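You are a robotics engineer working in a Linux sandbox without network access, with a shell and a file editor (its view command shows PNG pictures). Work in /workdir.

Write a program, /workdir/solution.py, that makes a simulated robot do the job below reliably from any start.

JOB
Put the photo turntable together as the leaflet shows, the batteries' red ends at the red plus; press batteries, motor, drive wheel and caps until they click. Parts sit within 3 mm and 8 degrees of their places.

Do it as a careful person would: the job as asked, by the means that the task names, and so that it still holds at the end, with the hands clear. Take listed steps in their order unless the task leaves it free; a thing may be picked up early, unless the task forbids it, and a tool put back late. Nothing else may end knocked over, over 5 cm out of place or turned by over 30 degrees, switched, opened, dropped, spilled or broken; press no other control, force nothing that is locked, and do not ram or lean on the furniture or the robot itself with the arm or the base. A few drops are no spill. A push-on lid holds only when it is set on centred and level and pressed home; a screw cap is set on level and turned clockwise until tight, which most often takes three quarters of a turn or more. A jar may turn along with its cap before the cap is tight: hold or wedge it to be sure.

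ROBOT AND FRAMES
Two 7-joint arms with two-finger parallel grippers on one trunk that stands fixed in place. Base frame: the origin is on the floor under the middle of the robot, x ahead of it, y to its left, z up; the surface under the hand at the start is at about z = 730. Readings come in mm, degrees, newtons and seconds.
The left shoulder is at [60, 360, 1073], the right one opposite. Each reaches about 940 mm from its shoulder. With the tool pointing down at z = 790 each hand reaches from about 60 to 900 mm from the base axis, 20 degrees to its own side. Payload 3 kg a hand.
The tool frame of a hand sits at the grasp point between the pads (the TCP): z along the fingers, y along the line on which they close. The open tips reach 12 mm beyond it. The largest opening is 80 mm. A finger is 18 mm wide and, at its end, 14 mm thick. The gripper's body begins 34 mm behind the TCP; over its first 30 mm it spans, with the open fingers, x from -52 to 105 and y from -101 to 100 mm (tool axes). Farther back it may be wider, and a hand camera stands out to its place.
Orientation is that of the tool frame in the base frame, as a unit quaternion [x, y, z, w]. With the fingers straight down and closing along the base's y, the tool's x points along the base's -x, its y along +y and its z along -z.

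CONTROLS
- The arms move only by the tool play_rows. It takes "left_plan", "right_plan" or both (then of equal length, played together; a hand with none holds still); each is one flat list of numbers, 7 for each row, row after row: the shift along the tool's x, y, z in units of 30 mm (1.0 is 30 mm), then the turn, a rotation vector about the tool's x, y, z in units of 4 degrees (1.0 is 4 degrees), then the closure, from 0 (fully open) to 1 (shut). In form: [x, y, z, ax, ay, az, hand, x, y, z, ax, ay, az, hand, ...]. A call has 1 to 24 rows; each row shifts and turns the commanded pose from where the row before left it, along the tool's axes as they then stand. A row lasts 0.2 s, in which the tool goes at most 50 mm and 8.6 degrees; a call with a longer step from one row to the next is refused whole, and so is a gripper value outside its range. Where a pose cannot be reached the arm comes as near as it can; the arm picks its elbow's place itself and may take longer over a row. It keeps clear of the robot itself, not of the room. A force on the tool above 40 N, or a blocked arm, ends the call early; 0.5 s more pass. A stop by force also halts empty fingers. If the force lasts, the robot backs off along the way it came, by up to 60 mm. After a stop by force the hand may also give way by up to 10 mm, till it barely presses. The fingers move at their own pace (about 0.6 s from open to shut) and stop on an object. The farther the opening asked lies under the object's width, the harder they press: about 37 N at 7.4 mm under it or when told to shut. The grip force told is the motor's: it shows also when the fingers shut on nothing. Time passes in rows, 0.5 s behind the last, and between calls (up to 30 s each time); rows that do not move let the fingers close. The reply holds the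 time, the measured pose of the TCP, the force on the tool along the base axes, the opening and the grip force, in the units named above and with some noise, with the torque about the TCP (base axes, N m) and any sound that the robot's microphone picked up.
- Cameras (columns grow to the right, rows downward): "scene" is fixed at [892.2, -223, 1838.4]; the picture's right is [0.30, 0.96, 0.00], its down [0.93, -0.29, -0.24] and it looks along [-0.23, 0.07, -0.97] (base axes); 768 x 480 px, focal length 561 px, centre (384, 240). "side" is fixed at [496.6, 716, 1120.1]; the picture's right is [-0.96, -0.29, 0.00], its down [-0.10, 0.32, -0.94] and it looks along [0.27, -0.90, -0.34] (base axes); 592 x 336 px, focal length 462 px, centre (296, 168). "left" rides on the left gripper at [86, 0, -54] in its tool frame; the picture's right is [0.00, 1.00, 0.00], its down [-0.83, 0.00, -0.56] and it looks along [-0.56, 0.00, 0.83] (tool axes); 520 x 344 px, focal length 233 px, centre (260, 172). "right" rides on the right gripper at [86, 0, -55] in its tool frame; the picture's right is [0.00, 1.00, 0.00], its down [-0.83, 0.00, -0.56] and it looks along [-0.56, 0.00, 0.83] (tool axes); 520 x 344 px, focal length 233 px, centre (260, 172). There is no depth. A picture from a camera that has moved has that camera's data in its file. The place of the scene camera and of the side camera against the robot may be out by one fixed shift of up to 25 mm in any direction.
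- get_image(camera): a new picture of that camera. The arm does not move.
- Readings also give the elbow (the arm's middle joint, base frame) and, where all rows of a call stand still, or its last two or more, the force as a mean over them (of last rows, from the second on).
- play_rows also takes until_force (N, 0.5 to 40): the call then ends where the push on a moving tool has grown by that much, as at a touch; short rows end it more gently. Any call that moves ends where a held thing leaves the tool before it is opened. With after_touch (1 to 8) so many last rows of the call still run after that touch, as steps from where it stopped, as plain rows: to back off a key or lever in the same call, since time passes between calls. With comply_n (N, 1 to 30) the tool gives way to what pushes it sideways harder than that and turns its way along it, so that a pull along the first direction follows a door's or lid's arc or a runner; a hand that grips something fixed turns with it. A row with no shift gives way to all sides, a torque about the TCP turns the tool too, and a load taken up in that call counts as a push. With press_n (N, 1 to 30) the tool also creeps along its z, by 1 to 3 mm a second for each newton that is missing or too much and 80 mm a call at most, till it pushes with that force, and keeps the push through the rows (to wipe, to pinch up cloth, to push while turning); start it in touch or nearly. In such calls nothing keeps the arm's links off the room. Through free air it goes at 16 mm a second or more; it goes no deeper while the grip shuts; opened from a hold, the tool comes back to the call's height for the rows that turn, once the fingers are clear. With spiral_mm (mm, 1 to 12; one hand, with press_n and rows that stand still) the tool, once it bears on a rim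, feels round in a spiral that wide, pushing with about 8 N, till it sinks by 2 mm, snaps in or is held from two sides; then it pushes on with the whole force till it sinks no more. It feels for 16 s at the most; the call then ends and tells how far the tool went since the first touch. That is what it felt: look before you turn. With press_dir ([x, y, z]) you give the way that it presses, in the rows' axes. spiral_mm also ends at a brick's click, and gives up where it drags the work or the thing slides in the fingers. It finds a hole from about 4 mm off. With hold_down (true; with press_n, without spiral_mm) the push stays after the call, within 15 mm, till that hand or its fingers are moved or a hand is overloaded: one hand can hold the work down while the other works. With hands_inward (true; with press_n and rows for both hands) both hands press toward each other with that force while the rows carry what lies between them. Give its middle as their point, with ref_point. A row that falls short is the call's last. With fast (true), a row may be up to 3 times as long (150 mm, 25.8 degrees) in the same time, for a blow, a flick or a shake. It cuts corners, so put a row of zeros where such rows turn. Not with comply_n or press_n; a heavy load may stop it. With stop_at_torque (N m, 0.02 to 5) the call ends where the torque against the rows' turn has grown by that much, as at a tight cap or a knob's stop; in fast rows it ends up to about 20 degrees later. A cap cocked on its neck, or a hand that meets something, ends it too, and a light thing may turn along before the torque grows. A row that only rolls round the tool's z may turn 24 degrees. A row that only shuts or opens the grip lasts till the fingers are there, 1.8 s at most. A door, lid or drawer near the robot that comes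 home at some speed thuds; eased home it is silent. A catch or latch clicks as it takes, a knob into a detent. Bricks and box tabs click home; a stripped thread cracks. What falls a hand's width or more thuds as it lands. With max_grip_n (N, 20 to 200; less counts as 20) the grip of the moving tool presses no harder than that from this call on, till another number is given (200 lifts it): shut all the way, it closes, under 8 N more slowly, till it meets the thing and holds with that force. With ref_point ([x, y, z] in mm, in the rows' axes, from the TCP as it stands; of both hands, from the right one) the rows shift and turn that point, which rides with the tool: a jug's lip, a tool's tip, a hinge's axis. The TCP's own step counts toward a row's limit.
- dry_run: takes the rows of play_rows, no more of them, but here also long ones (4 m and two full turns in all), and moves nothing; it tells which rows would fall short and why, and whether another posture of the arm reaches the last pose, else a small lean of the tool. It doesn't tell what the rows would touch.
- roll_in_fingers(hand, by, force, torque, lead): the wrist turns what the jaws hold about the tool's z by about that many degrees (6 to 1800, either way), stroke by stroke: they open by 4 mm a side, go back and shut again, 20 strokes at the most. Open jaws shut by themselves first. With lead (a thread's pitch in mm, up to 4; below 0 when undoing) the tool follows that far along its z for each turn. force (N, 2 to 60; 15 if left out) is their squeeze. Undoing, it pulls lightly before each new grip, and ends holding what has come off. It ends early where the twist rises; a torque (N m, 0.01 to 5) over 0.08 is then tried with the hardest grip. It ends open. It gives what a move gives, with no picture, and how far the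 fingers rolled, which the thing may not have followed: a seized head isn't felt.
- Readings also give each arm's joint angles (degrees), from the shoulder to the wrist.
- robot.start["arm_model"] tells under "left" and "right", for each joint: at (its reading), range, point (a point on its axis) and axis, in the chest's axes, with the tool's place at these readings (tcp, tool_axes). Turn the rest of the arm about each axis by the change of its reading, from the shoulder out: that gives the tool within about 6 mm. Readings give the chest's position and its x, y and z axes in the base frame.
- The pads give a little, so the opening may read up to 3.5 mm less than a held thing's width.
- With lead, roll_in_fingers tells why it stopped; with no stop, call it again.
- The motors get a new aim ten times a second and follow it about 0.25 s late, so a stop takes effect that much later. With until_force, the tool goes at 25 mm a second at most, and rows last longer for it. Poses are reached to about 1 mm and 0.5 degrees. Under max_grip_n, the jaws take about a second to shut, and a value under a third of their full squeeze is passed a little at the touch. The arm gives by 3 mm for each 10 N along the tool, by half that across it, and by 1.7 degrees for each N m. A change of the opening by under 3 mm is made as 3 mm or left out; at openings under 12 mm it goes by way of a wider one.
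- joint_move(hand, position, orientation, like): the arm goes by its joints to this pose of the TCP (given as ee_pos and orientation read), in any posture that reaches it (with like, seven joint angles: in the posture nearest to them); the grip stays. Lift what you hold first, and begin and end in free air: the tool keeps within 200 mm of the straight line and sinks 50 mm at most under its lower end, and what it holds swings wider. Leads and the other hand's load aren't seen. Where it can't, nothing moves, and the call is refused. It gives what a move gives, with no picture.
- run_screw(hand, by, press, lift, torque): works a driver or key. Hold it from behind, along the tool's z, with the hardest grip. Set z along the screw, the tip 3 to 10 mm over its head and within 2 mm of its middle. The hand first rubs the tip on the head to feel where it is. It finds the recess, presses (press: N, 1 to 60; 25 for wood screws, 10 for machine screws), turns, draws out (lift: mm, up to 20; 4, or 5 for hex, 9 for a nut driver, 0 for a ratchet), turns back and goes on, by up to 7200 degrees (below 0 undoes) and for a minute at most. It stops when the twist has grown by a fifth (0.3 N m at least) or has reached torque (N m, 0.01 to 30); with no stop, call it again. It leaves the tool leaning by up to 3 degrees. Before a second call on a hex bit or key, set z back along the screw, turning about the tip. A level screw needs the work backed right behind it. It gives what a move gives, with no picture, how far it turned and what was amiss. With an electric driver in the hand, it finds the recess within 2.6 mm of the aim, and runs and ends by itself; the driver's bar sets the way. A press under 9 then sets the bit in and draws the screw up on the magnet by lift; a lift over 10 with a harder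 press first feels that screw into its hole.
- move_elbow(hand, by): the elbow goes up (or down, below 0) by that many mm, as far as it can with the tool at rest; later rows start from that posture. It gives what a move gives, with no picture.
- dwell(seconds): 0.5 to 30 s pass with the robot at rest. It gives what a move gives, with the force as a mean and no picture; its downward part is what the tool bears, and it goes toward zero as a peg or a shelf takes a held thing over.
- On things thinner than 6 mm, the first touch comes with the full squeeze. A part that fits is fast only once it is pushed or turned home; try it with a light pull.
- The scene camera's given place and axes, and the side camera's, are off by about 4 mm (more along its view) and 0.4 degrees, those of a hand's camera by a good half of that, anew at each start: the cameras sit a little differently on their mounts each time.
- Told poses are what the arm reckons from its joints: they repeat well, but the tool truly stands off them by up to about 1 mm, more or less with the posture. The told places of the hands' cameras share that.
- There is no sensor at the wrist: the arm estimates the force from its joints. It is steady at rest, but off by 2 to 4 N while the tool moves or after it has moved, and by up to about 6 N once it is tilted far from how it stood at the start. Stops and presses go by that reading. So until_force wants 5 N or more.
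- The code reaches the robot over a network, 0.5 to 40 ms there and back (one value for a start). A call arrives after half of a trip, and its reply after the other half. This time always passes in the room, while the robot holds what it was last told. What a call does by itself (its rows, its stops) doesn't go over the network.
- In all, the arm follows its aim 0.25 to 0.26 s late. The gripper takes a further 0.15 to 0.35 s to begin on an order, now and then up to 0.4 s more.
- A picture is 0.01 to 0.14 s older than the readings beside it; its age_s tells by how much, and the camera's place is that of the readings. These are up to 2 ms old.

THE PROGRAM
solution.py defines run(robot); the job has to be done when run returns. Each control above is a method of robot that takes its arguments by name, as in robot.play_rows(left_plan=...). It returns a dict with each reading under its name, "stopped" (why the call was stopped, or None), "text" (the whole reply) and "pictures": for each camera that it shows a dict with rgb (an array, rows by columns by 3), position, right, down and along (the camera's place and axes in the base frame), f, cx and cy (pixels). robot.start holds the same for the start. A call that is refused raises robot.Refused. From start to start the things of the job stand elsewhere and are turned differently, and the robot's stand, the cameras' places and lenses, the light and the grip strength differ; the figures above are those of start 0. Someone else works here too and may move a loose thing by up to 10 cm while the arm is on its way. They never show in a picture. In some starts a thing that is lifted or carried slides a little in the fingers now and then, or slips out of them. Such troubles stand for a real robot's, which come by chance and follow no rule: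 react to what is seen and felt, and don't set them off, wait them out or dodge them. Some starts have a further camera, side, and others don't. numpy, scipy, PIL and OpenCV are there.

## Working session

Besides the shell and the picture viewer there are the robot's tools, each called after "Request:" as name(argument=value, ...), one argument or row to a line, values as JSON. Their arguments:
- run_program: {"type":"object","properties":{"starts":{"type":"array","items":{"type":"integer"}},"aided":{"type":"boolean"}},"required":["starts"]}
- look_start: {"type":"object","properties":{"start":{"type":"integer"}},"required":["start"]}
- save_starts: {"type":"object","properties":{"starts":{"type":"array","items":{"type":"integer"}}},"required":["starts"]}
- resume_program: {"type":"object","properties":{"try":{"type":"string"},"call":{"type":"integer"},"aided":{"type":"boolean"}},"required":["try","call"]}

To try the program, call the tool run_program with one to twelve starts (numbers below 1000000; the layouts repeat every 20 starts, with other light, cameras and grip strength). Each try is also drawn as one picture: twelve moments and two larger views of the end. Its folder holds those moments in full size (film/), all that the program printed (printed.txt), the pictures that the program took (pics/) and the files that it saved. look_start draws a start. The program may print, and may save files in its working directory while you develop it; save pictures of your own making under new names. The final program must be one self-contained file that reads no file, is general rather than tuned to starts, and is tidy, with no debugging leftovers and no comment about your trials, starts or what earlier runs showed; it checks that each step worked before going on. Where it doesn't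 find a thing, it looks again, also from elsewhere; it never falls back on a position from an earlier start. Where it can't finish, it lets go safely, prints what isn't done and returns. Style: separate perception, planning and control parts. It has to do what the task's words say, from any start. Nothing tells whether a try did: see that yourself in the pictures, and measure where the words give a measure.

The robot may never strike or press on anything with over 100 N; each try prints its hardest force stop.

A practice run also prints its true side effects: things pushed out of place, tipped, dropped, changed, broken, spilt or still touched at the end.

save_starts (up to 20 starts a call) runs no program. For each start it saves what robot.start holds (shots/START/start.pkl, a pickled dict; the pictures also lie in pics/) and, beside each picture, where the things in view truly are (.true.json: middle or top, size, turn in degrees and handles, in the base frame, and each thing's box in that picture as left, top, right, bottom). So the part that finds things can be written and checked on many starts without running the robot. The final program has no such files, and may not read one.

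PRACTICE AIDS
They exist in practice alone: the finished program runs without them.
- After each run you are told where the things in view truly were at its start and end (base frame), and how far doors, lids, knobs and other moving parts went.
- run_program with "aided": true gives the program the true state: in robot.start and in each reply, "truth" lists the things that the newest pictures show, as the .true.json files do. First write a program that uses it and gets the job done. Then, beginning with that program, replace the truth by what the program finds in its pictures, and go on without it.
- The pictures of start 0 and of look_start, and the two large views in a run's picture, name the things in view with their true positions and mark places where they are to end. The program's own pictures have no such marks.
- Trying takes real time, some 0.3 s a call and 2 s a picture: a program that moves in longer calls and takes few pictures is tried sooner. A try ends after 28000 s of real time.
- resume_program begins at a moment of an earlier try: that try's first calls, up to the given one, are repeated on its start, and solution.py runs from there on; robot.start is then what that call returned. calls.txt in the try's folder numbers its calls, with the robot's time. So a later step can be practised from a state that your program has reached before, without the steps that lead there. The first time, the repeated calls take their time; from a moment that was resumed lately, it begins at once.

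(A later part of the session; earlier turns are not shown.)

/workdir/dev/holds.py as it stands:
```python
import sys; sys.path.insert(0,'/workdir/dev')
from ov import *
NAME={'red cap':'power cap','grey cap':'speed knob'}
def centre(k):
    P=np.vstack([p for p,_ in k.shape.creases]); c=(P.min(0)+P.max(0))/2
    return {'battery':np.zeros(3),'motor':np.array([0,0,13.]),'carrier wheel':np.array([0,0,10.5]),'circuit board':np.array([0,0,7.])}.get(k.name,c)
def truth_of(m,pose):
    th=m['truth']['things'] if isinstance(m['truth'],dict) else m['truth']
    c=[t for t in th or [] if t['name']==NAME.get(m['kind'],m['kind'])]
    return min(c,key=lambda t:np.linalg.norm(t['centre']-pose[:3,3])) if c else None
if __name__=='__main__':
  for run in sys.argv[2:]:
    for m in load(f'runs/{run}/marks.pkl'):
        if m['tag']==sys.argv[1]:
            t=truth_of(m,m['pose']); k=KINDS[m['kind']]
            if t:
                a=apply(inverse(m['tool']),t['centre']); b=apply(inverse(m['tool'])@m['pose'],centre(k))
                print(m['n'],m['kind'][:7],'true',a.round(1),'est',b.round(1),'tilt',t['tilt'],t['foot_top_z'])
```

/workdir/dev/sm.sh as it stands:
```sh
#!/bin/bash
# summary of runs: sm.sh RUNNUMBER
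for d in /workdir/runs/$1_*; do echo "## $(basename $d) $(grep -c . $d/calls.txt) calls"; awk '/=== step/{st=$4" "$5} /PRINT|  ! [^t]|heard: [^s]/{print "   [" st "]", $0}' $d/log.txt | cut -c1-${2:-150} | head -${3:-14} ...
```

Request:
run_program(
  starts=[200,202,203,205,208,209,211,213,214,215,216,218],
  aided=true,
)

```text
start 200: the program ran to its end; ended at 627 s after 482 calls; force stops 0; side effects: none; picture: runs/022_start200/film.png
truly, at the start (base frame, mm): turntable base middle [791.0, -207.0, 759.0], turned -91.0 degrees; roller middle [669.0, -355.0, 747.0], turned -90.0 degrees; roller middle [669.0, -407.0, 747.0], turned -90.0 degrees; roller middle [669.0, -459.0, 747.0], turned -90.0 degrees; roller middle [669.0, -511.0, 747.0], turned -90.0 degrees; roller middle [669.0, -563.0, 747.0], turned -90.0 degrees; roller middle [669.0, -615.0, 747.0], turned -90.0 degrees; circuit board middle [691.0, 55.0, 742.0], turned -91.0 degrees; brass bush middle [740.0, -360.0, 746.0], turned -90.0 degrees; thrust bearing middle [740.0, -425.0, 744.0], turned -90.0 degrees; carrier wheel middle [805.0, -553.0, 745.0], turned -90.0 degrees; platter ring middle [826.0, 163.0, 749.0], turned -91.0 degrees; battery middle [692.0, 210.0, 742.0], turned -91.0 degrees; battery middle [691.0, 130.0, 742.0], turned -91.0 degrees; motor middle [805.0, -360.0, 748.0], turned -90.0 degrees; drive wheel middle [817.0, -431.0, 739.0], turned 5.0 degrees
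truly, at the end (base frame, mm): turntable base middle [729.0, -206.0, 759.0], turned -92.0 degrees; roller middle [752.0, -135.0, 759.0], turned -92.0 degrees; roller middle [689.0, -170.0, 759.0], turned 148.0 degrees; roller middle [812.0, -174.0, 759.0], turned -153.0 degrees; roller middle [809.0, -245.0, 759.0], turned 147.0 degrees; roller middle [687.0, -240.0, 759.0], turned -153.0 degrees; roller middle [747.0, -279.0, 759.0], turned -93.0 degrees; circuit board middle [751.0, -169.0, 752.0], turned -92.0 degrees; brass bush middle [750.0, -207.0, 753.0], turned -47.0 degrees; thrust bearing middle [749.0, -207.0, 767.0], turned -3.0 degrees; carrier wheel middle [750.0, -207.0, 772.0], turned -92.0 degrees; platter ring middle [749.0, -207.0, 785.0], turned -125.0 degrees; battery middle [718.0, -206.0, 753.0], turned -92.0 degrees; battery middle [782.0, -208.0, 753.0], turned -93.0 degrees; motor middle [749.0, -243.0, 755.0], turned -93.0 degrees; drive wheel middle [749.0, -243.0, 765.0], turned 93.0 degrees
The turntable is put together.

start 202: the program ran to its end; ended at 669 s after 499 calls; force stops 0; side effects: none; picture: runs/022_start202/film.png
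truly, at the start (base frame, mm): turntable base middle [785.0, -200.0, 759.0], turned -90.0 degrees; roller middle [669.0, -355.0, 747.0], turned -90.0 degrees; roller middle [669.0, -407.0, 747.0], turned -90.0 degrees; roller middle [669.0, -459.0, 747.0], turned -90.0 degrees; roller middle [669.0, -511.0, 747.0], turned -90.0 degrees; roller middle [669.0, -563.0, 747.0], turned -90.0 degrees; roller middle [669.0, -615.0, 747.0], turned -90.0 degrees; circuit board middle [675.0, 44.0, 742.0], turned -92.0 degrees; brass bush middle [740.0, -360.0, 746.0], turned -90.0 degrees; thrust bearing middle [740.0, -425.0, 744.0], turned -90.0 degrees; carrier wheel middle [828.0, -557.0, 745.0], turned -74.0 degrees; platter ring middle [833.0, 157.0, 749.0], turned 81.0 degrees; battery middle [679.0, 199.0, 742.0], turned -92.0 degrees; battery middle [677.0, 119.0, 742.0], turned -92.0 degrees; motor middle [805.0, -360.0, 748.0], turned -90.0 degrees; drive wheel middle [843.0, -420.0, 739.0], turned 119.0 degrees
truly, at the end (base frame, mm): turntable base middle [726.0, -198.0, 759.0], turned -89.0 degrees; roller middle [748.0, -268.0, 759.0], turned -90.0 degrees; roller middle [746.0, -127.0, 759.0], turned -89.0 degrees; roller middle [809.0, -162.0, 759.0], turned -149.0 degrees; roller middle [809.0, -232.0, 759.0], turned 151.0 degrees; roller middle [686.0, -234.0, 759.0], turned -149.0 degrees; roller middle [685.0, -163.0, 759.0], turned 150.0 degrees; circuit board middle [747.0, -160.0, 752.0], turned -89.0 degrees; brass bush middle [748.0, -197.0, 753.0], turned -45.0 degrees; thrust bearing middle [747.0, -198.0, 767.0], turned 0.0 degrees; carrier wheel middle [748.0, -198.0, 772.0], turned -90.0 degrees; platter ring middle [748.0, -198.0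, 785.0], turned 48.0 degrees; battery middle [715.0, -198.0, 753.0], turned -90.0 degrees; battery middle [779.0, -197.0, 753.0], turned -90.0 degrees; motor middle [748.0, -234.0, 755.0], turned -30.0 degrees; drive wheel middle [748.0, -234.0, 765.0], turned -151.0 degrees
The turntable is put together.

start 203: the program ran to its end; ended at 708 s after 532 calls; force stops 0; side effects: none; picture: runs/022_start203/film.png
truly, at the start (base frame, mm): turntable base middle [785.0, -200.0, 759.0], turned -90.0 degrees; roller middle [672.0, -351.0, 747.0], turned -91.0 degrees; roller middle [672.0, -403.0, 747.0], turned -91.0 degrees; roller middle [671.0, -455.0, 747.0], turned -91.0 degrees; roller middle [670.0, -507.0, 747.0], turned -91.0 degrees; roller middle [669.0, -559.0, 747.0], turned -91.0 degrees; roller middle [668.0, -611.0, 747.0], turned -91.0 degrees; circuit board middle [675.0, 57.0, 742.0], turned -92.0 degrees; brass bush middle [744.0, -357.0, 746.0], turned -91.0 degrees; thrust bearing middle [743.0, -422.0, 744.0], turned -91.0 degrees; carrier wheel middle [838.0, -588.0, 745.0], turned -133.0 degrees; platter ring middle [811.0, 162.0, 749.0], turned -92.0 degrees; battery middle [679.0, 212.0, 742.0], turned -92.0 degrees; battery middle [676.0, 132.0, 742.0], turned -92.0 degrees; motor middle [809.0, -358.0, 748.0], turned -91.0 degrees; drive wheel middle [808.0, -423.0, 739.0], turned -91.0 degrees
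truly, at the end (base frame, mm): turntable base middle [731.0, -200.0, 759.0], turned -91.0 degrees; roller middle [811.0, -237.0, 759.0], turned 147.0 degrees; roller middle [753.0, -130.0, 759.0], turned -91.0 degrees; roller middle [749.0, -272.0, 759.0], turned -92.0 degrees; roller middle [813.0, -167.0, 759.0], turned -151.0 degrees; roller middle [689.0, -235.0, 759.0], turned -152.0 degrees; roller middle [691.0, -163.0, 759.0], turned 149.0 degrees; circuit board middle [752.0, -163.0, 752.0], turned -92.0 degrees; brass bush middle [752.0, -201.0, 753.0], turned -47.0 degrees; thrust bearing middle [751.0, -200.0, 767.0], turned -2.0 degrees; carrier wheel middle [751.0, -201.0, 772.0], turned -91.0 degrees; platter ring middle [751.0, -201.0, 785.0], turned -123.0 degrees; battery middle [783.0, -201.0, 754.0], turned -91.0 degrees; battery middle [720.0, -200.0, 753.0], turned -91.0 degrees; motor middle [751.0, -236.0, 755.0], turned -92.0 degrees; drive wheel middle [751.0, -236.0, 765.0], turned -3.0 degrees
The turntable is put together.

start 205: the program ran to its end; ended at 190 s after 124 calls; force stops 0; side effects: none; picture: runs/022_start205/film.png
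truly, at the start (base frame, mm): turntable base middle [785.0, -200.0, 759.0], turned -90.0 degrees; roller middle [669.0, -355.0, 747.0], turned -90.0 degrees; roller middle [669.0, -407.0, 747.0], turned -90.0 degrees; roller middle [669.0, -459.0, 747.0], turned -90.0 degrees; roller middle [669.0, -511.0, 747.0], turned -90.0 degrees; roller middle [669.0, -563.0, 747.0], turned -90.0 degrees; roller middle [669.0, -615.0, 747.0], turned -90.0 degrees; circuit board middle [670.0, 40.0, 742.0], turned -90.0 degrees; brass bush middle [740.0, -360.0, 746.0], turned -90.0 degrees; thrust bearing middle [740.0, -425.0, 744.0], turned -90.0 degrees; carrier wheel middle [805.0, -553.0, 745.0], turned -90.0 degrees; platter ring middle [847.0, 126.0, 749.0], turned 172.0 degrees; battery middle [668.0, 195.0, 742.0], turned -90.0 degrees; battery middle [668.0, 115.0, 742.0], turned -90.0 degrees; motor middle [805.0, -360.0, 748.0], turned -90.0 degrees; drive wheel middle [840.0, -419.0, 739.0], turned 83.0 degrees
truly, at the end (base frame, mm): turntable base middle [728.0, -200.0, 759.0], turned -90.0 degrees; roller middle [669.0, -355.0, 747.0], turned -90.0 degrees; roller middle [669.0, -407.0, 747.0], turned -90.0 degrees; roller middle [669.0, -459.0, 747.0], turned -90.0 degrees; roller middle [669.0, -511.0, 747.0], turned -90.0 degrees; roller middle [669.0, -563.0, 747.0], turned -90.0 degrees; roller middle [669.0, -615.0, 747.0], turned -90.0 degrees; circuit board middle [671.0, 40.0, 742.0], turned -90.0 degrees; brass bush middle [740.0, -360.0, 746.0], turned -90.0 degrees; thrust bearing middle [740.0, -425.0, 744.0], turned -90.0 degrees; carrier wheel middle [805.0, -553.0, 745.0], turned -90.0 degrees; platter ring middle [848.0, 126.0, 749.0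], turned 172.0 degrees; battery middle [780.0, -200.0, 754.0], turned -90.0 degrees; battery middle [717.0, -200.0, 753.0], turned -90.0 degrees; motor middle [805.0, -360.0, 748.0], turned -90.0 degrees; drive wheel middle [840.0, -419.0, 739.0], turned 83.0 degrees
Giving up, as the motor cannot be brought near. Not built in: motor, circuit board, drive wheel, roller, roller, roller, roller, roller, roller, brass bush, thrust bearing, red cap, grey cap, carrier wheel, platter ring, centre cap.

start 208: the program ran to its end; ended at 621 s after 481 calls; force stops 0; side effects: none; picture: runs/022_start208/film.png
truly, at the start (base frame, mm): turntable base middle [778.0, -256.0, 759.0], turned -92.0 degrees; roller middle [630.0, -419.0, 747.0], turned -86.0 degrees; roller middle [634.0, -471.0, 747.0], turned -86.0 degrees; roller middle [637.0, -523.0, 747.0], turned -86.0 degrees; roller middle [640.0, -575.0, 747.0], turned -86.0 degrees; roller middle [644.0, -627.0, 747.0], turned -86.0 degrees; roller middle [647.0, -679.0, 747.0], turned -86.0 degrees; circuit board middle [686.0, -12.0, 742.0], turned -87.0 degrees; brass bush middle [702.0, -420.0, 746.0], turned -86.0 degrees; thrust bearing middle [706.0, -485.0, 744.0], turned -86.0 degrees; carrier wheel middle [757.0, -618.0, 745.0], turned -177.0 degrees; platter ring middle [813.0, 105.0, 749.0], turned -87.0 degrees; battery middle [676.0, 143.0, 742.0], turned -87.0 degrees; battery middle [681.0, 63.0, 742.0], turned -87.0 degrees; motor middle [767.0, -416.0, 748.0], turned -86.0 degrees; drive wheel middle [810.0, -483.0, 739.0], turned 134.0 degrees
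truly, at the end (base frame, mm): turntable base middle [743.0, -251.0, 759.0], turned -91.0 degrees; roller middle [826.0, -217.0, 759.0], turned -151.0 degrees; roller middle [701.0, -287.0, 759.0], turned -151.0 degrees; roller middle [702.0, -216.0, 759.0], turned 150.0 degrees; roller middle [763.0, -324.0, 759.0], turned -91.0 degrees; roller middle [764.0, -181.0, 759.0], turned -90.0 degrees; circuit board middle [764.0, -213.0, 752.0], turned -90.0 degrees; brass bush middle [764.0, -252.0, 753.0], turned -41.0 degrees; thrust bearing middle [764.0, -252.0, 767.0], turned 4.0 degrees; carrier wheel middle [764.0, -252.0, 772.0], turned 149.0 degrees; platter ring middle [764.0, -251.0, 785.0], turned -91.0 degrees; battery middle [732.0, -251.0, 753.0], turned -91.0 degrees; battery middle [796.0, -252.0, 753.0], turned -91.0 degrees; motor middle [764.0, -288.0, 755.0], turned -87.0 degrees; drive wheel middle [764.0, -288.0, 765.0], turned -137.0 degrees; centre cap middle [764.0, -252.0, 788.0], turned -102.0 degrees
The turntable is put together.

start 209: the program ran to its end; ended at 656 s after 491 calls; force stops 0; side effects: none; picture: runs/022_start209/film.png
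truly, at the start (base frame, mm): turntable base middle [785.0, -200.0, 759.0], turned -90.0 degrees; roller middle [669.0, -355.0, 747.0], turned -90.0 degrees; roller middle [669.0, -407.0, 747.0], turned -90.0 degrees; roller middle [669.0, -459.0, 747.0], turned -90.0 degrees; roller middle [669.0, -511.0, 747.0], turned -90.0 degrees; roller middle [669.0, -563.0, 747.0], turned -90.0 degrees; roller middle [669.0, -615.0, 747.0], turned -90.0 degrees; circuit board middle [684.0, 36.0, 742.0], turned -86.0 degrees; brass bush middle [740.0, -360.0, 746.0], turned -90.0 degrees; thrust bearing middle [740.0, -425.0, 744.0], turned -90.0 degrees; carrier wheel middle [805.0, -553.0, 745.0], turned -90.0 degrees; platter ring middle [833.0, 159.0, 749.0], turned 110.0 degrees; battery middle [670.0, 191.0, 742.0], turned -86.0 degrees; battery middle [676.0, 111.0, 742.0], turned -86.0 degrees; motor middle [805.0, -360.0, 748.0], turned -90.0 degrees; drive wheel middle [848.0, -426.0, 739.0], turned 127.0 degrees
truly, at the end (base frame, mm): turntable base middle [728.0, -198.0, 759.0], turned -89.0 degrees; roller middle [811.0, -232.0, 759.0], turned 151.0 degrees; roller middle [686.0, -163.0, 759.0], turned 151.0 degrees; roller middle [750.0, -269.0, 759.0], turned -89.0 degrees; roller middle [809.0, -162.0, 759.0], turned -148.0 degrees; roller middle [688.0, -235.0, 759.0], turned -149.0 degrees; circuit board middle [749.0, -160.0, 752.0], turned -89.0 degrees; brass bush middle [749.0, -198.0, 753.0], turned -44.0 degrees; thrust bearing middle [749.0, -198.0, 767.0], turned 1.0 degrees; carrier wheel middle [749.0, -198.0, 772.0], turned -89.0 degrees; platter ring middle [749.0, -198.0, 785.0], turned 62.0 degrees; battery middle [717.0, -198.0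, 753.0], turned -90.0 degrees; battery middle [781.0, -197.0, 753.0], turned -89.0 degrees; motor middle [750.0, -234.0, 755.0], turned -82.0 degrees; drive wheel middle [750.0, -234.0, 765.0], turned -142.0 degrees; centre cap middle [749.0, -198.0, 788.0], turned -73.0 degrees
The turntable is put together.

start 211: the program ran to its end; ended at 653 s after 497 calls; force stops 0; side effects: none; picture: runs/022_start211/film.png
truly, at the start (base frame, mm): turntable base middle [781.0, -201.0, 759.0], turned -92.0 degrees; roller middle [667.0, -349.0, 747.0], turned -90.0 degrees; roller middle [667.0, -401.0, 747.0], turned -90.0 degrees; roller middle [666.0, -453.0, 747.0], turned -90.0 degrees; roller middle [666.0, -505.0, 747.0], turned -90.0 degrees; roller middle [666.0, -557.0, 747.0], turned -90.0 degrees; roller middle [665.0, -609.0, 747.0], turned -90.0 degrees; circuit board middle [696.0, 36.0, 742.0], turned -89.0 degrees; brass bush middle [738.0, -354.0, 746.0], turned -90.0 degrees; thrust bearing middle [738.0, -419.0, 744.0], turned -90.0 degrees; carrier wheel middle [810.0, -587.0, 745.0], turned 44.0 degrees; platter ring middle [849.0, 155.0, 749.0], turned 13.0 degrees; battery middle [692.0, 191.0, 742.0], turned -89.0 degrees; battery middle [693.0, 111.0, 742.0], turned -89.0 degrees; motor middle [803.0, -355.0, 748.0], turned -90.0 degrees; drive wheel middle [835.0, -441.0, 739.0], turned 91.0 degrees
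truly, at the end (base frame, mm): turntable base middle [732.0, -198.0, 759.0], turned -92.0 degrees; roller middle [751.0, -270.0, 759.0], turned -92.0 degrees; roller middle [755.0, -128.0, 759.0], turned -92.0 degrees; roller middle [813.0, -236.0, 759.0], turned 148.0 degrees; roller middle [815.0, -165.0, 759.0], turned -152.0 degrees; roller middle [690.0, -233.0, 759.0], turned -152.0 degrees; roller middle [693.0, -161.0, 759.0], turned 148.0 degrees; circuit board middle [754.0, -160.0, 752.0], turned -92.0 degrees; brass bush middle [753.0, -198.0, 753.0], turned -47.0 degrees; thrust bearing middle [753.0, -198.0, 767.0], turned -2.0 degrees; carrier wheel middle [753.0, -199.0, 772.0], turned 29.0 degrees; platter ring middle [753.0, -199.0, 785.0], turned -20.0 degrees; battery middle [721.0, -198.0, 753.0], turned -92.0 degrees; battery middle [785.0, -199.0, 753.0], turned -91.0 degrees; motor middle [752.0, -234.0, 755.0], turned -92.0 degrees; drive wheel middle [752.0, -234.0, 765.0], turned -150.0 degrees
The turntable is put together.

start 213: the program ran to its end; ended at 679 s after 513 calls; force stops 0; side effects: none; picture: runs/022_start213/film.png
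truly, at the start (base frame, mm): turntable base middle [785.0, -200.0, 759.0], turned -90.0 degrees; roller middle [637.0, -371.0, 747.0], turned -86.0 degrees; roller middle [641.0, -423.0, 747.0], turned -86.0 degrees; roller middle [644.0, -475.0, 747.0], turned -86.0 degrees; roller middle [648.0, -526.0, 747.0], turned -86.0 degrees; roller middle [652.0, -578.0, 747.0], turned -86.0 degrees; roller middle [655.0, -630.0, 747.0], turned -86.0 degrees; circuit board middle [698.0, 51.0, 742.0], turned -91.0 degrees; brass bush middle [709.0, -371.0, 746.0], turned -86.0 degrees; thrust bearing middle [713.0, -436.0, 744.0], turned -86.0 degrees; carrier wheel middle [824.0, -571.0, 745.0], turned -90.0 degrees; platter ring middle [833.0, 159.0, 749.0], turned -91.0 degrees; battery middle [699.0, 206.0, 742.0], turned -91.0 degrees; battery middle [698.0, 126.0, 742.0], turned -91.0 degrees; motor middle [773.0, -366.0, 748.0], turned -86.0 degrees; drive wheel middle [775.0, -455.0, 739.0], turned -105.0 degrees
truly, at the end (base frame, mm): turntable base middle [728.0, -197.0, 759.0], turned -89.0 degrees; roller middle [747.0, -126.0, 759.0], turned -89.0 degrees; roller middle [811.0, -231.0, 759.0], turned 151.0 degrees; roller middle [810.0, -160.0, 759.0], turned -149.0 degrees; roller middle [688.0, -233.0, 759.0], turned -149.0 degrees; roller middle [686.0, -162.0, 759.0], turned 151.0 degrees; roller middle [751.0, -267.0, 759.0], turned -89.0 degrees; circuit board middle [748.0, -158.0, 752.0], turned -89.0 degrees; brass bush middle [749.0, -196.0, 753.0], turned -39.0 degrees; thrust bearing middle [749.0, -197.0, 767.0], turned 6.0 degrees; carrier wheel middle [749.0, -196.0, 772.0], turned -89.0 degrees; platter ring middle [749.0, -196.0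, 785.0], turned -108.0 degrees; battery middle [781.0, -196.0, 753.0], turned -89.0 degrees; battery middle [717.0, -197.0, 753.0], turned -89.0 degrees; motor middle [750.0, -232.0, 755.0], turned -84.0 degrees; drive wheel middle [750.0, -232.0, 765.0], turned -12.0 degrees
The turntable is put together.

start 214: the program ran to its end; ended at 660 s after 497 calls; force stops 0; side effects: none; picture: runs/022_start214/film.png
truly, at the start (base frame, mm): turntable base middle [785.0, -200.0, 759.0], turned -90.0 degrees; roller middle [659.0, -358.0, 747.0], turned -88.0 degrees; roller middle [661.0, -410.0, 747.0], turned -88.0 degrees; roller middle [663.0, -461.0, 747.0], turned -88.0 degrees; roller middle [665.0, -513.0, 747.0], turned -88.0 degrees; roller middle [667.0, -565.0, 747.0], turned -88.0 degrees; roller middle [669.0, -617.0, 747.0], turned -88.0 degrees; circuit board middle [687.0, 43.0, 742.0], turned -92.0 degrees; brass bush middle [731.0, -360.0, 746.0], turned -88.0 degrees; thrust bearing middle [733.0, -425.0, 744.0], turned -88.0 degrees; carrier wheel middle [834.0, -582.0, 745.0], turned 19.0 degrees; platter ring middle [824.0, 148.0, 749.0], turned -92.0 degrees; battery middle [691.0, 198.0, 742.0], turned -92.0 degrees; battery middle [688.0, 118.0, 742.0], turned -92.0 degrees; motor middle [796.0, -357.0, 748.0], turned -88.0 degrees; drive wheel middle [798.0, -422.0, 739.0], turned -88.0 degrees
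truly, at the end (base frame, mm): turntable base middle [734.0, -201.0, 759.0], turned -91.0 degrees; roller middle [753.0, -273.0, 759.0], turned -92.0 degrees; roller middle [815.0, -238.0, 759.0], turned 148.0 degrees; roller middle [817.0, -168.0, 759.0], turned -151.0 degrees; roller middle [692.0, -236.0, 759.0], turned -152.0 degrees; roller middle [694.0, -164.0, 759.0], turned 149.0 degrees; circuit board middle [756.0, -164.0, 752.0], turned -92.0 degrees; brass bush middle [755.0, -201.0, 753.0], turned -44.0 degrees; thrust bearing middle [755.0, -201.0, 767.0], turned 1.0 degrees; carrier wheel middle [755.0, -201.0, 772.0], turned 27.0 degrees; platter ring middle [755.0, -201.0, 785.0], turned -96.0 degrees; battery middle [787.0, -202.0, 753.0], turned -92.0 degrees; battery middle [723.0, -200.0, 753.0], turned -91.0 degrees; motor middle [754.0, -237.0, 755.0], turned -89.0 degrees; drive wheel middle [754.0, -237.0, 765.0], turned 1.0 degrees; centre cap middle [755.0, -201.0, 788.0], turned -76.0 degrees
The turntable is put together.

start 215: the program ran to its end; ended at 560 s after 399 calls; force stops 0; side effects: none; picture: runs/022_start215/film.png
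truly, at the start (base frame, mm): turntable base middle [785.0, -200.0, 759.0], turned -90.0 degrees; roller middle [669.0, -348.0, 747.0], turned -94.0 degrees; roller middle [665.0, -400.0, 747.0], turned -94.0 degrees; roller middle [661.0, -452.0, 747.0], turned -94.0 degrees; roller middle [658.0, -504.0, 747.0], turned -94.0 degrees; roller middle [654.0, -556.0, 747.0], turned -94.0 degrees; roller middle [651.0, -608.0, 747.0], turned -94.0 degrees; circuit board middle [683.0, 46.0, 742.0], turned -94.0 degrees; brass bush middle [739.0, -358.0, 746.0], turned -94.0 degrees; thrust bearing middle [735.0, -423.0, 744.0], turned -94.0 degrees; carrier wheel middle [815.0, -582.0, 745.0], turned 22.0 degrees; platter ring middle [843.0, 135.0, 749.0], turned 89.0 degrees; battery middle [692.0, 201.0, 742.0], turned -94.0 degrees; battery middle [686.0, 121.0, 742.0], turned -94.0 degrees; motor middle [804.0, -363.0, 748.0], turned -94.0 degrees; drive wheel middle [800.0, -428.0, 739.0], turned -94.0 degrees
truly, at the end (base frame, mm): turntable base middle [732.0, -202.0, 759.0], turned -91.0 degrees; roller middle [752.0, -274.0, 759.0], turned -91.0 degrees; roller middle [754.0, -132.0, 759.0], turned -91.0 degrees; roller middle [814.0, -238.0, 759.0], turned 149.0 degrees; roller middle [815.0, -168.0, 759.0], turned -151.0 degrees; roller middle [691.0, -237.0, 759.0], turned -151.0 degrees; roller middle [691.0, -166.0, 759.0], turned 149.0 degrees; circuit board middle [753.0, -164.0, 752.0], turned -91.0 degrees; brass bush middle [753.0, -202.0, 753.0], turned -50.0 degrees; thrust bearing middle [620.0, -200.0, 745.0], turned -110.0 degrees; carrier wheel middle [815.0, -582.0, 745.0], turned 22.0 degrees; platter ring middle [843.0, 135.0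, 749.0], turned 89.0 degrees; battery middle [721.0, -202.0, 753.0], turned -91.0 degrees; battery middle [785.0, -203.0, 754.0], turned -91.0 degrees; motor middle [752.0, -238.0, 755.0], turned -96.0 degrees; drive wheel middle [752.0, -238.0, 765.0], turned -5.0 degrees
Giving up, as the thrust bearing is not where it was. Not built in: thrust bearing, red cap, grey cap, carrier wheel, platter ring, centre cap.

start 216: the program ran to its end; ended at 643 s after 483 calls; force stops 0; side effects: none; picture: runs/022_start216/film.png
truly, at the start (base frame, mm): turntable base middle [782.0, -197.0, 759.0], turned -90.0 degrees; roller middle [652.0, -360.0, 747.0], turned -86.0 degrees; roller middle [656.0, -411.0, 747.0], turned -86.0 degrees; roller middle [659.0, -463.0, 747.0], turned -86.0 degrees; roller middle [663.0, -515.0, 747.0], turned -86.0 degrees; roller middle [667.0, -567.0, 747.0], turned -86.0 degrees; roller middle [671.0, -619.0, 747.0], turned -86.0 degrees; circuit board middle [670.0, 40.0, 742.0], turned -90.0 degrees; brass bush middle [724.0, -359.0, 746.0], turned -86.0 degrees; thrust bearing middle [728.0, -424.0, 744.0], turned -86.0 degrees; carrier wheel middle [838.0, -582.0, 745.0], turned -45.0 degrees; platter ring middle [842.0, 156.0, 749.0], turned -42.0 degrees; battery middle [668.0, 195.0, 742.0], turned -90.0 degrees; battery middle [668.0, 115.0, 742.0], turned -90.0 degrees; motor middle [788.0, -355.0, 748.0], turned -86.0 degrees; drive wheel middle [793.0, -420.0, 739.0], turned -86.0 degrees
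truly, at the end (base frame, mm): turntable base middle [730.0, -197.0, 759.0], turned -91.0 degrees; roller middle [812.0, -162.0, 759.0], turned -151.0 degrees; roller middle [750.0, -268.0, 759.0], turned -90.0 degrees; roller middle [688.0, -233.0, 759.0], turned -150.0 degrees; roller middle [690.0, -161.0, 759.0], turned 150.0 degrees; circuit board middle [751.0, -159.0, 752.0], turned -90.0 degrees; brass bush middle [751.0, -197.0, 753.0], turned -24.0 degrees; thrust bearing middle [751.0, -198.0, 767.0], turned 4.0 degrees; carrier wheel middle [751.0, -198.0, 772.0], turned 29.0 degrees; platter ring middle [751.0, -198.0, 785.0], turned -56.0 degrees; battery middle [719.0, -197.0, 753.0], turned -90.0 degrees; battery middle [783.0, -198.0, 753.0], turned -91.0 degrees; motor middle [750.0, -233.0, 755.0], turned -27.0 degrees; drive wheel middle [750.0, -233.0, 765.0], turned 4.0 degrees; centre cap middle [751.0, -197.0, 789.0], turned -106.0 degrees; speed knob middle [639.0, -176.0, 749.0], turned -90.0 degrees
The turntable is put together.

start 218: the program ran to its end; ended at 189 s after 123 calls; force stops 0; side effects: none; picture: runs/022_start218/film.png
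truly, at the start (base frame, mm): turntable base middle [785.0, -200.0, 759.0], turned -90.0 degrees; roller middle [669.0, -355.0, 747.0], turned -90.0 degrees; roller middle [669.0, -407.0, 747.0], turned -90.0 degrees; roller middle [669.0, -459.0, 747.0], turned -90.0 degrees; roller middle [669.0, -511.0, 747.0], turned -90.0 degrees; roller middle [669.0, -563.0, 747.0], turned -90.0 degrees; roller middle [669.0, -615.0, 747.0], turned -90.0 degrees; circuit board middle [670.0, 40.0, 742.0], turned -90.0 degrees; brass bush middle [740.0, -360.0, 746.0], turned -90.0 degrees; thrust bearing middle [740.0, -425.0, 744.0], turned -90.0 degrees; carrier wheel middle [805.0, -553.0, 745.0], turned -90.0 degrees; platter ring middle [793.0, 117.0, 748.0], turned 86.0 degrees; battery middle [668.0, 195.0, 742.0], turned -90.0 degrees; battery middle [668.0, 115.0, 742.0], turned -90.0 degrees; motor middle [805.0, -360.0, 748.0], turned -90.0 degrees; drive wheel middle [805.0, -425.0, 739.0], turned -90.0 degrees
truly, at the end (base frame, mm): turntable base middle [727.0, -200.0, 759.0], turned -89.0 degrees; roller middle [669.0, -355.0, 747.0], turned -90.0 degrees; roller middle [669.0, -407.0, 747.0], turned -90.0 degrees; roller middle [669.0, -459.0, 747.0], turned -90.0 degrees; roller middle [669.0, -511.0, 747.0], turned -90.0 degrees; roller middle [669.0, -563.0, 747.0], turned -90.0 degrees; roller middle [669.0, -615.0, 747.0], turned -90.0 degrees; circuit board middle [670.0, 40.0, 742.0], turned -90.0 degrees; brass bush middle [740.0, -360.0, 746.0], turned -90.0 degrees; thrust bearing middle [740.0, -425.0, 744.0], turned -90.0 degrees; carrier wheel middle [805.0, -553.0, 745.0], turned -90.0 degrees; platter ring middle [793.0, 117.0, 748.0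], turned 86.0 degrees; battery middle [716.0, -200.0, 753.0], turned -90.0 degrees; battery middle [780.0, -199.0, 753.0], turned -90.0 degrees; motor middle [805.0, -360.0, 748.0], turned -90.0 degrees; drive wheel middle [805.0, -425.0, 739.0], turned -90.0 degrees
Giving up, as the motor cannot be brought near. Not built in: motor, circuit board, drive wheel, roller, roller, roller, roller, roller, roller, brass bush, thrust bearing, red cap, grey cap, carrier wheel, platter ring, centre cap.
```

```bash
cd /workdir && dev/sm.sh 022 150 12
```

```text
## 022_start200 482 calls
   [17 centre]  481 PRINT The turntable is put together.
## 022_start202 499 calls
   [16 platter]  425 PRINT Trying again, as the platter ring has slid in the fingers
   [17 centre]  498 PRINT The turntable is put together.
## 022_start203 532 calls
   [0 battery]   56 PRINT Trying again, as the battery has slid in the fingers
   [0 battery]   60    ! stopped in row 24 (right hand): the held thing left the tool; the commanded pose is now the measured one
   [0 battery]   60    > heard: thud
   [0 battery]   60 PRINT Trying again, as the battery slipped out of the fingers
   [3 circuit]  170 PRINT Trying again, as the circuit board has slid in the fingers
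   [17 centre]  531 PRINT The turntable is put together.
## 022_start205 124 calls
   [2 motor]  109 PRINT Trying again, as the motor cannot be brought near
   [2 motor]  111 PRINT Trying again, as the motor cannot be brought near
   [2 motor]  113 PRINT Trying again, as the motor cannot be brought near
   [2 motor]  115 PRINT Trying again, as the motor cannot be brought near
   [2 motor]  117 PRINT Trying again, as the motor cannot be brought near
   [2 motor]  119 PRINT Trying again, as the motor cannot be brought near
   [2 motor]  121 PRINT Trying again, as the motor cannot be brought near
   [2 motor]  123 PRINT Trying again, as the motor cannot be brought near
   [2 motor]  123 PRINT Giving up, as the motor cannot be brought near. Not built in: motor, circuit board, drive wheel, roller, roller, roller, rolle
## 022_start208 481 calls
   [16 platter]  409    ! stopped in row 1 (right hand): the held thing left the tool; the commanded pose is now the measured one
   [16 platter]  409 PRINT Trying again, as the platter ring slipped out of the fingers
   [17 centre]  480 PRINT The turntable is put together.
## 022_start209 491 calls
   [2 motor]  112 PRINT Trying again, as the motor is not where it was
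   [17 centre]  490 PRINT The turntable is put together.
## 022_start211 497 calls
   [16 platter]  407    ! stopped in row 4 (left hand): the held thing left the tool; the commanded pose is now the measured one
   [16 platter]  407 PRINT Trying again, as the platter ring slipped out of the fingers
   [17 centre]  496 PRINT The turntable is put together.
## 022_start213 513 calls
   [0 battery]   49 PRINT Trying again, as the battery is not where it was
   [16 platter]  438 PRINT Trying again, as the platter ring has slid in the fingers
   [17 centre]  512 PRINT The turntable is put together.
## 022_start214 497 calls
   [2 motor]  112 PRINT Trying again, as the motor is not where it was
   [17 centre]  496 PRINT The turntable is put together.
## 022_start215 399 calls
   [12 thrust]  323 PRINT Trying again, as the thrust bearing has slid in the fingers
   [12 thrust]  324    ! stopped in row 14 (right hand): the held thing left the tool; the commanded pose is now the measured one
   [12 thrust]  324    > heard: thud
   [12 thrust]  324 PRINT Trying again, as the thrust bearing slipped out of the fingers
   [12 thrust]  338 PRINT Trying again, as the thrust bearing is not where it was
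   [12 thrust]  350 PRINT Trying again, as the thrust bearing is not where it was
   [12 thrust]  362 PRINT Trying again, as the thrust bearing is not where it was
   [12 thrust]  374 PRINT Trying again, as the thrust bearing is not where it was
   [12 thrust]  386 PRINT Trying again, as the thrust bearing is not where it was
   [12 thrust]  398 PRINT Trying again, as the thrust bearing is not where it was
   [12 thrust]  398 PRINT Giving up, as the thrust bearing is not where it was. Not built in: thrust bearing, red cap, grey cap, carrier wheel, platte
## 022_start216 483 calls
   [17 centre]  482 PRINT The turntable is put together.
## 022_start218 123 calls
   [2 motor]  108 PRINT Trying again, as the motor cannot be brought near
   [2 motor]  110 PRINT Trying again, as the motor cannot be brought near
   [2 motor]  112 PRINT Trying again, as the motor cannot be brought near
   [2 motor]  114 PRINT Trying again, as the motor cannot be brought near
   [2 motor]  116 PRINT Trying again, as the motor cannot be brought near
   [2 motor]  118 PRINT Trying again, as the motor cannot be brought near
   [2 motor]  120 PRINT Trying again, as the motor cannot be brought near
   [2 motor]  122 PRINT Trying again, as the motor cannot be brought near
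   [2 motor]  122 PRINT Giving up, as the motor cannot be brought near. Not built in: motor, circuit board, drive wheel, roller, roller, roller, rolle
```

```bash
cd /workdir && sed -n '/=== step 12/,$p' runs/022_start215/log.txt | cut -c1-170 | head -70; python3 dev/holds.py hold 022_start215 022_start203 | tail -45
```

```text
 311 === step 12 thrust bearing t 416.70
 313 observe thrust bearing [734.66 -423.47 741.09] [-0.00 -0.00 -0.00] 0.85
 313 take (-0.00 [-0.00 -0.00 0.00]) 44 38.01 3.15
 316    free z -0.02
 316 observe thrust bearing [734.76 -423.54 741.00] [0.00 -0.00 -0.00] 0.88
 317    home_in [0.04 0.54 0.70] [-0.23 0.23 -0.34]
 318    home_in [-0.16 0.44 -0.10] [0.23 0.23 -0.23]
 319    at grasp [0.14 0.24 0.20]
 320 closed 30.80 29.90
 321 leave (88.72 [-0.11 0.25 0.00]) 2.07
 323    held [-0.00 -0.02 -0.43] 0.24 | slid 7.87 -5.39 0.47
 323 PRINT Trying again, as the thrust bearing has slid in the fingers
 324    ! stopped in row 14 (right hand): the held thing left the tool; the commanded pose is now the measured one
 324    > heard: thud
 324 PRINT Trying again, as the thrust bearing slipped out of the fingers
 338 observe thrust bearing [627.00 -624.53 733.20] [-0.00 -0.00 0.00] 0.26
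 338 PRINT Trying again, as the thrust bearing is not where it was
 350 observe thrust bearing [653.83 -561.02 732.04] [-0.00 0.00 0.00] 0.23
 350 PRINT Trying again, as the thrust bearing is not where it was
 362 observe thrust bearing [647.51 -328.57 735.19] [-0.00 0.00 -0.00] 0.26
 362 PRINT Trying again, as the thrust bearing is not where it was
 374 observe thrust bearing [645.76 -327.61 735.00] [0.00 -0.00 0.00] 0.31
 374 PRINT Trying again, as the thrust bearing is not where it was
 386 observe thrust bearing [645.03 -328.25 737.78] [-0.00 -0.00 -0.00] 0.27
 386 PRINT Trying again, as the thrust bearing is not where it was
 398 observe thrust bearing [625.06 -626.01 735.39] [0.00 -0.00 -0.00] 0.29
 398 PRINT Trying again, as the thrust bearing is not where it was
 398 PRINT Giving up, as the thrust bearing is not where it was. Not built in: thrust bearing, red cap, grey cap, carrier wheel, platter ring, centre cap.
 399 end t 559.80
56 battery true [-0.2 -0.   8.6] est [0.9 0.1 8.2] tilt 25 [762.0, 782.0]
80 battery true [-0.1 -0.6  8.1] est [-0.2  0.1  8.2] tilt 8 [747.0, 764.0]
97 battery true [ 0.2 -0.3  8.4] est [-0.2  0.1  8.4] tilt 3 [763.0, 779.0]
119 motor true [-2.5  0.3  6.8] est [-2.2  0.   6.4] tilt 1 [756.0, 782.0]
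141 circuit true [ 0.1 -0.2 13.4] est [ 0.  -0.1 12.8] tilt 0 [760.0, 774.0]
161 drive w true [-0.2  0.   9.4] est [-0. -0. 10.] tilt 0 [776.0, 784.0]
183 roller true [-0.   0.7  3.9] est [ 0.3 -0.1  4.8] tilt 16 [768.0, 795.0]
203 roller true [0.5 0.5 4.5] est [ 0.  -0.   5.2] tilt 14 [769.0, 795.0]
223 roller true [-0.7 -0.6  5.1] est [ 0.1 -0.   4.9] tilt 16 [768.0, 795.0]
243 roller true [-0.1  0.2  4.9] est [-0.1 -0.   5.5] tilt 16 [767.0, 794.0]
263 roller true [ 0.2 -0.   5.2] est [0.2 0.  5. ] tilt 14 [767.0, 794.0]
283 roller true [0.3 0.8 5.3] est [ 0.1 -0.1  6.1] tilt 14 [768.0, 794.0]
303 brass b true [ 0.7  0.5 15.7] est [ 0.6  0.  15.7] tilt 0 [795.0, 817.0]
323 thrust  true [ 6.2  0.  13.5] est [ 0.4 -0.1 18.3] tilt 1 [793.0, 800.0]
56 battery true [ 0.5  0.7 11.9] est [-0.2  0.1 12.2] tilt 23 [759.0, 778.0]
77 battery true [0.4 0.4 7.9] est [0.1 0.1 8. ] tilt 7 [753.0, 769.0]
94 battery true [-0.   0.   6.7] est [-0.2 -0.   7.5] tilt 25 [762.0, 783.0]
126 battery true [ 0.2 -0.1  8.8] est [-0.1 -0.4  8.4] tilt 5 [762.0, 778.0]
148 motor true [-2.1 -0.1  6.4] est [-2.  -0.   6.7] tilt 0 [756.0, 783.0]
170 circuit true [ 0.6 -0.3 13.9] est [ 0.3  0.1 12.8] tilt 1 [760.0, 774.0]
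175 circuit true [ 0.4 -0.6 13.6] est [ 0.3  0.2 12.2] tilt 5 [751.0, 767.0]
191 circuit true [ 0.4 -0.2 12.8] est [ 0.1 -0.2 13.1] tilt 0 [761.0, 775.0]
211 drive w true [0.2 0.4 8.9] est [ 0.5 -0.1  9. ] tilt 0 [777.0, 785.0]
233 roller true [ 1.6 -0.   5.3] est [0.6 0.1 5.6] tilt 13 [767.0, 793.0]
253 roller true [ 0.5 -0.4  5.3] est [0.3 0.1 5.2] tilt 15 [768.0, 795.0]
273 roller true [0.9 0.2 4.7] est [ 0.1 -0.1  5.7] tilt 14 [767.0, 794.0]
293 roller true [ 0.7 -0.   5.1] est [-0.2 -0.2  5.7] tilt 15 [768.0, 795.0]
313 roller true [ 0.4 -0.1  4.5] est [ 0.2 -0.1  4.3] tilt 14 [768.0, 794.0]
333 roller true [0.5 0.  4.5] est [-0.4 -0.   4.7] tilt 15 [767.0, 794.0]
353 brass b true [ 1.7 -0.1 15.9] est [ 1.1  0.1 16.4] tilt 0 [795.0, 817.0]
373 thrust  true [0.7 0.3 9.6] est [-0.1 -0.1 10.2] tilt 1 [796.0, 803.0]
435 carrier true [-1.1  0.2 13.1] est [-1.  -0.2 13.1] tilt 0 [787.0, 808.0]
458 platter true [  0.2 -58.   13.6] est [  0.4 -58.8  13.8] tilt 0 [749.0, 765.0]
475 platter true [  0.3 -58.2  10.8] est [  0.4 -58.4  10.9] tilt 0 [791.0, 806.0]
```

```bash
cd /workdir && cat dev/holds.py dev/ov.py dev/pm.py; grep -n 'survey' runs/022_start205/log.txt runs/022_start218/log.txt | cut -c1-600
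```

```text
import sys; sys.path.insert(0,'/workdir/dev')
from ov import *
NAME={'red cap':'power cap','grey cap':'speed knob'}
def centre(k):
    P=np.vstack([p for p,_ in k.shape.creases]); c=(P.min(0)+P.max(0))/2
    return {'battery':np.zeros(3),'motor':np.array([0,0,13.]),'carrier wheel':np.array([0,0,10.5]),'circuit board':np.array([0,0,7.])}.get(k.name,c)
def truth_of(m,pose):
    th=m['truth']['things'] if isinstance(m['truth'],dict) else m['truth']
    c=[t for t in th or [] if t['name']==NAME.get(m['kind'],m['kind'])]
    return min(c,key=lambda t:np.linalg.norm(t['centre']-pose[:3,3])) if c else None
if __name__=='__main__':
  for run in sys.argv[2:]:
    for m in load(f'runs/{run}/marks.pkl'):
        if m['tag']==sys.argv[1]:
            t=truth_of(m,m['pose']); k=KINDS[m['kind']]
            if t:
                a=apply(inverse(m['tool']),t['centre']); b=apply(inverse(m['tool'])@m['pose'],centre(k))
                print(m['n'],m['kind'][:7],'true',a.round(1),'est',b.round(1),'tilt',t['tilt'],t['foot_top_z'])
import sys; sys.path.insert(0,'/workdir/dev')
from u import load,mont,gam
exec(''.join(open(f'/workdir/src/{f}').read() for f in ('00_head.py','10_kit.py','20_perception.py','30_planning.py')))
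def log(*a): pass
def mark(*a): pass
KINDS={k.name:k for k in (BASE,)+PARTS}
def mk(m): return View(m['pic'],Camera(m['mount'],m['white']),m['tool'],m['opening'])
def draw(v,kind,pose,size=380,blockers=()):
    P,T=v.edges(kind.shape,pose,blockers); px=v.project(apply(pose,P))
    if not len(px): px=v.project(pose[:3,3][None])
    c=(px.min(0)+px.max(0))/2; h=max(np.ptp(px,axis=0).max()/2+10,24); s=size/2/h
    M=np.array([[s,0,size/2-s*c[0]+s*.5-.5],[0,s,size/2-s*c[1]+s*.5-.5]])
    im=cv2.warpAffine(gam(v.raw[0]['rgb'],.7),M,(size,size),flags=cv2.INTER_CUBIC)
    for p in (px-c)*s+size/2: cv2.circle(im,tuple(((p-.5)*8).astype(int)),8,(0,255,0),-1,cv2.LINE_AA,3)
    return im
if __name__=='__main__':
    M=load(f'/workdir/runs/{sys.argv[1]}/marks.pkl'); sel=[m for m in M if any(a==str(m['n'])+m['tag'][0] or a==m['kind'].split()[-1] or a==m['tag'] for a in sys.argv[3:])]
    mont([draw(mk(m),KINDS[m['kind']],m['pose'],300) for m in sel],int(sys.argv[2]),labels=[f"{m['n']}{m['tag']}" for m in sel])
import sys; sys.path.insert(0,'/workdir/dev')
from u import *
import glob
# pm.py RUN cols idx... (idx: k-th picture taken by the program; negative from the end)
fs=[f for f in sorted(glob.glob(f'/workdir/runs/{sys.argv[1]}/pics/*.png'),key=lambda f:int(f.split('/')[-1].split('_')[0])) if '/000_' not in f]
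sel=[fs[int(i)] for i in sys.argv[3:]]
mont([gam(np.array(Image.open(f).convert('RGB')),0.75) for f in sel],int(sys.argv[2]),labels=[f.split('/')[-1][:-4] for f in sel])
runs/022_start205/log.txt:9:  44 survey ((platter ring 0.92) (red cap 0.91) (centre cap 0.89) (grey cap 0.86) (motor 0.84) (drive wheel 0.83) (battery 0.79) (brass bush 0.78) (battery 0.77) (circuit board 0.74) (thrust bearing 0.73) (carrier wheel 0.70) (roller 0.66) (roller 0.66) (roller 0.59) (roller 0.59) (roller 0.51) (roller 0.46))
runs/022_start218/log.txt:9:  44 survey ((red cap 0.92) (centre cap 0.89) (grey cap 0.88) (motor 0.84) (drive wheel 0.82) (platter ring 0.78) (battery 0.77) (circuit board 0.73) (battery 0.72) (brass bush 0.71) (thrust bearing 0.70) (roller 0.66) (carrier wheel 0.66) (roller 0.63) (roller 0.59) (roller 0.57) (roller 0.56) (roller 0.47))
```

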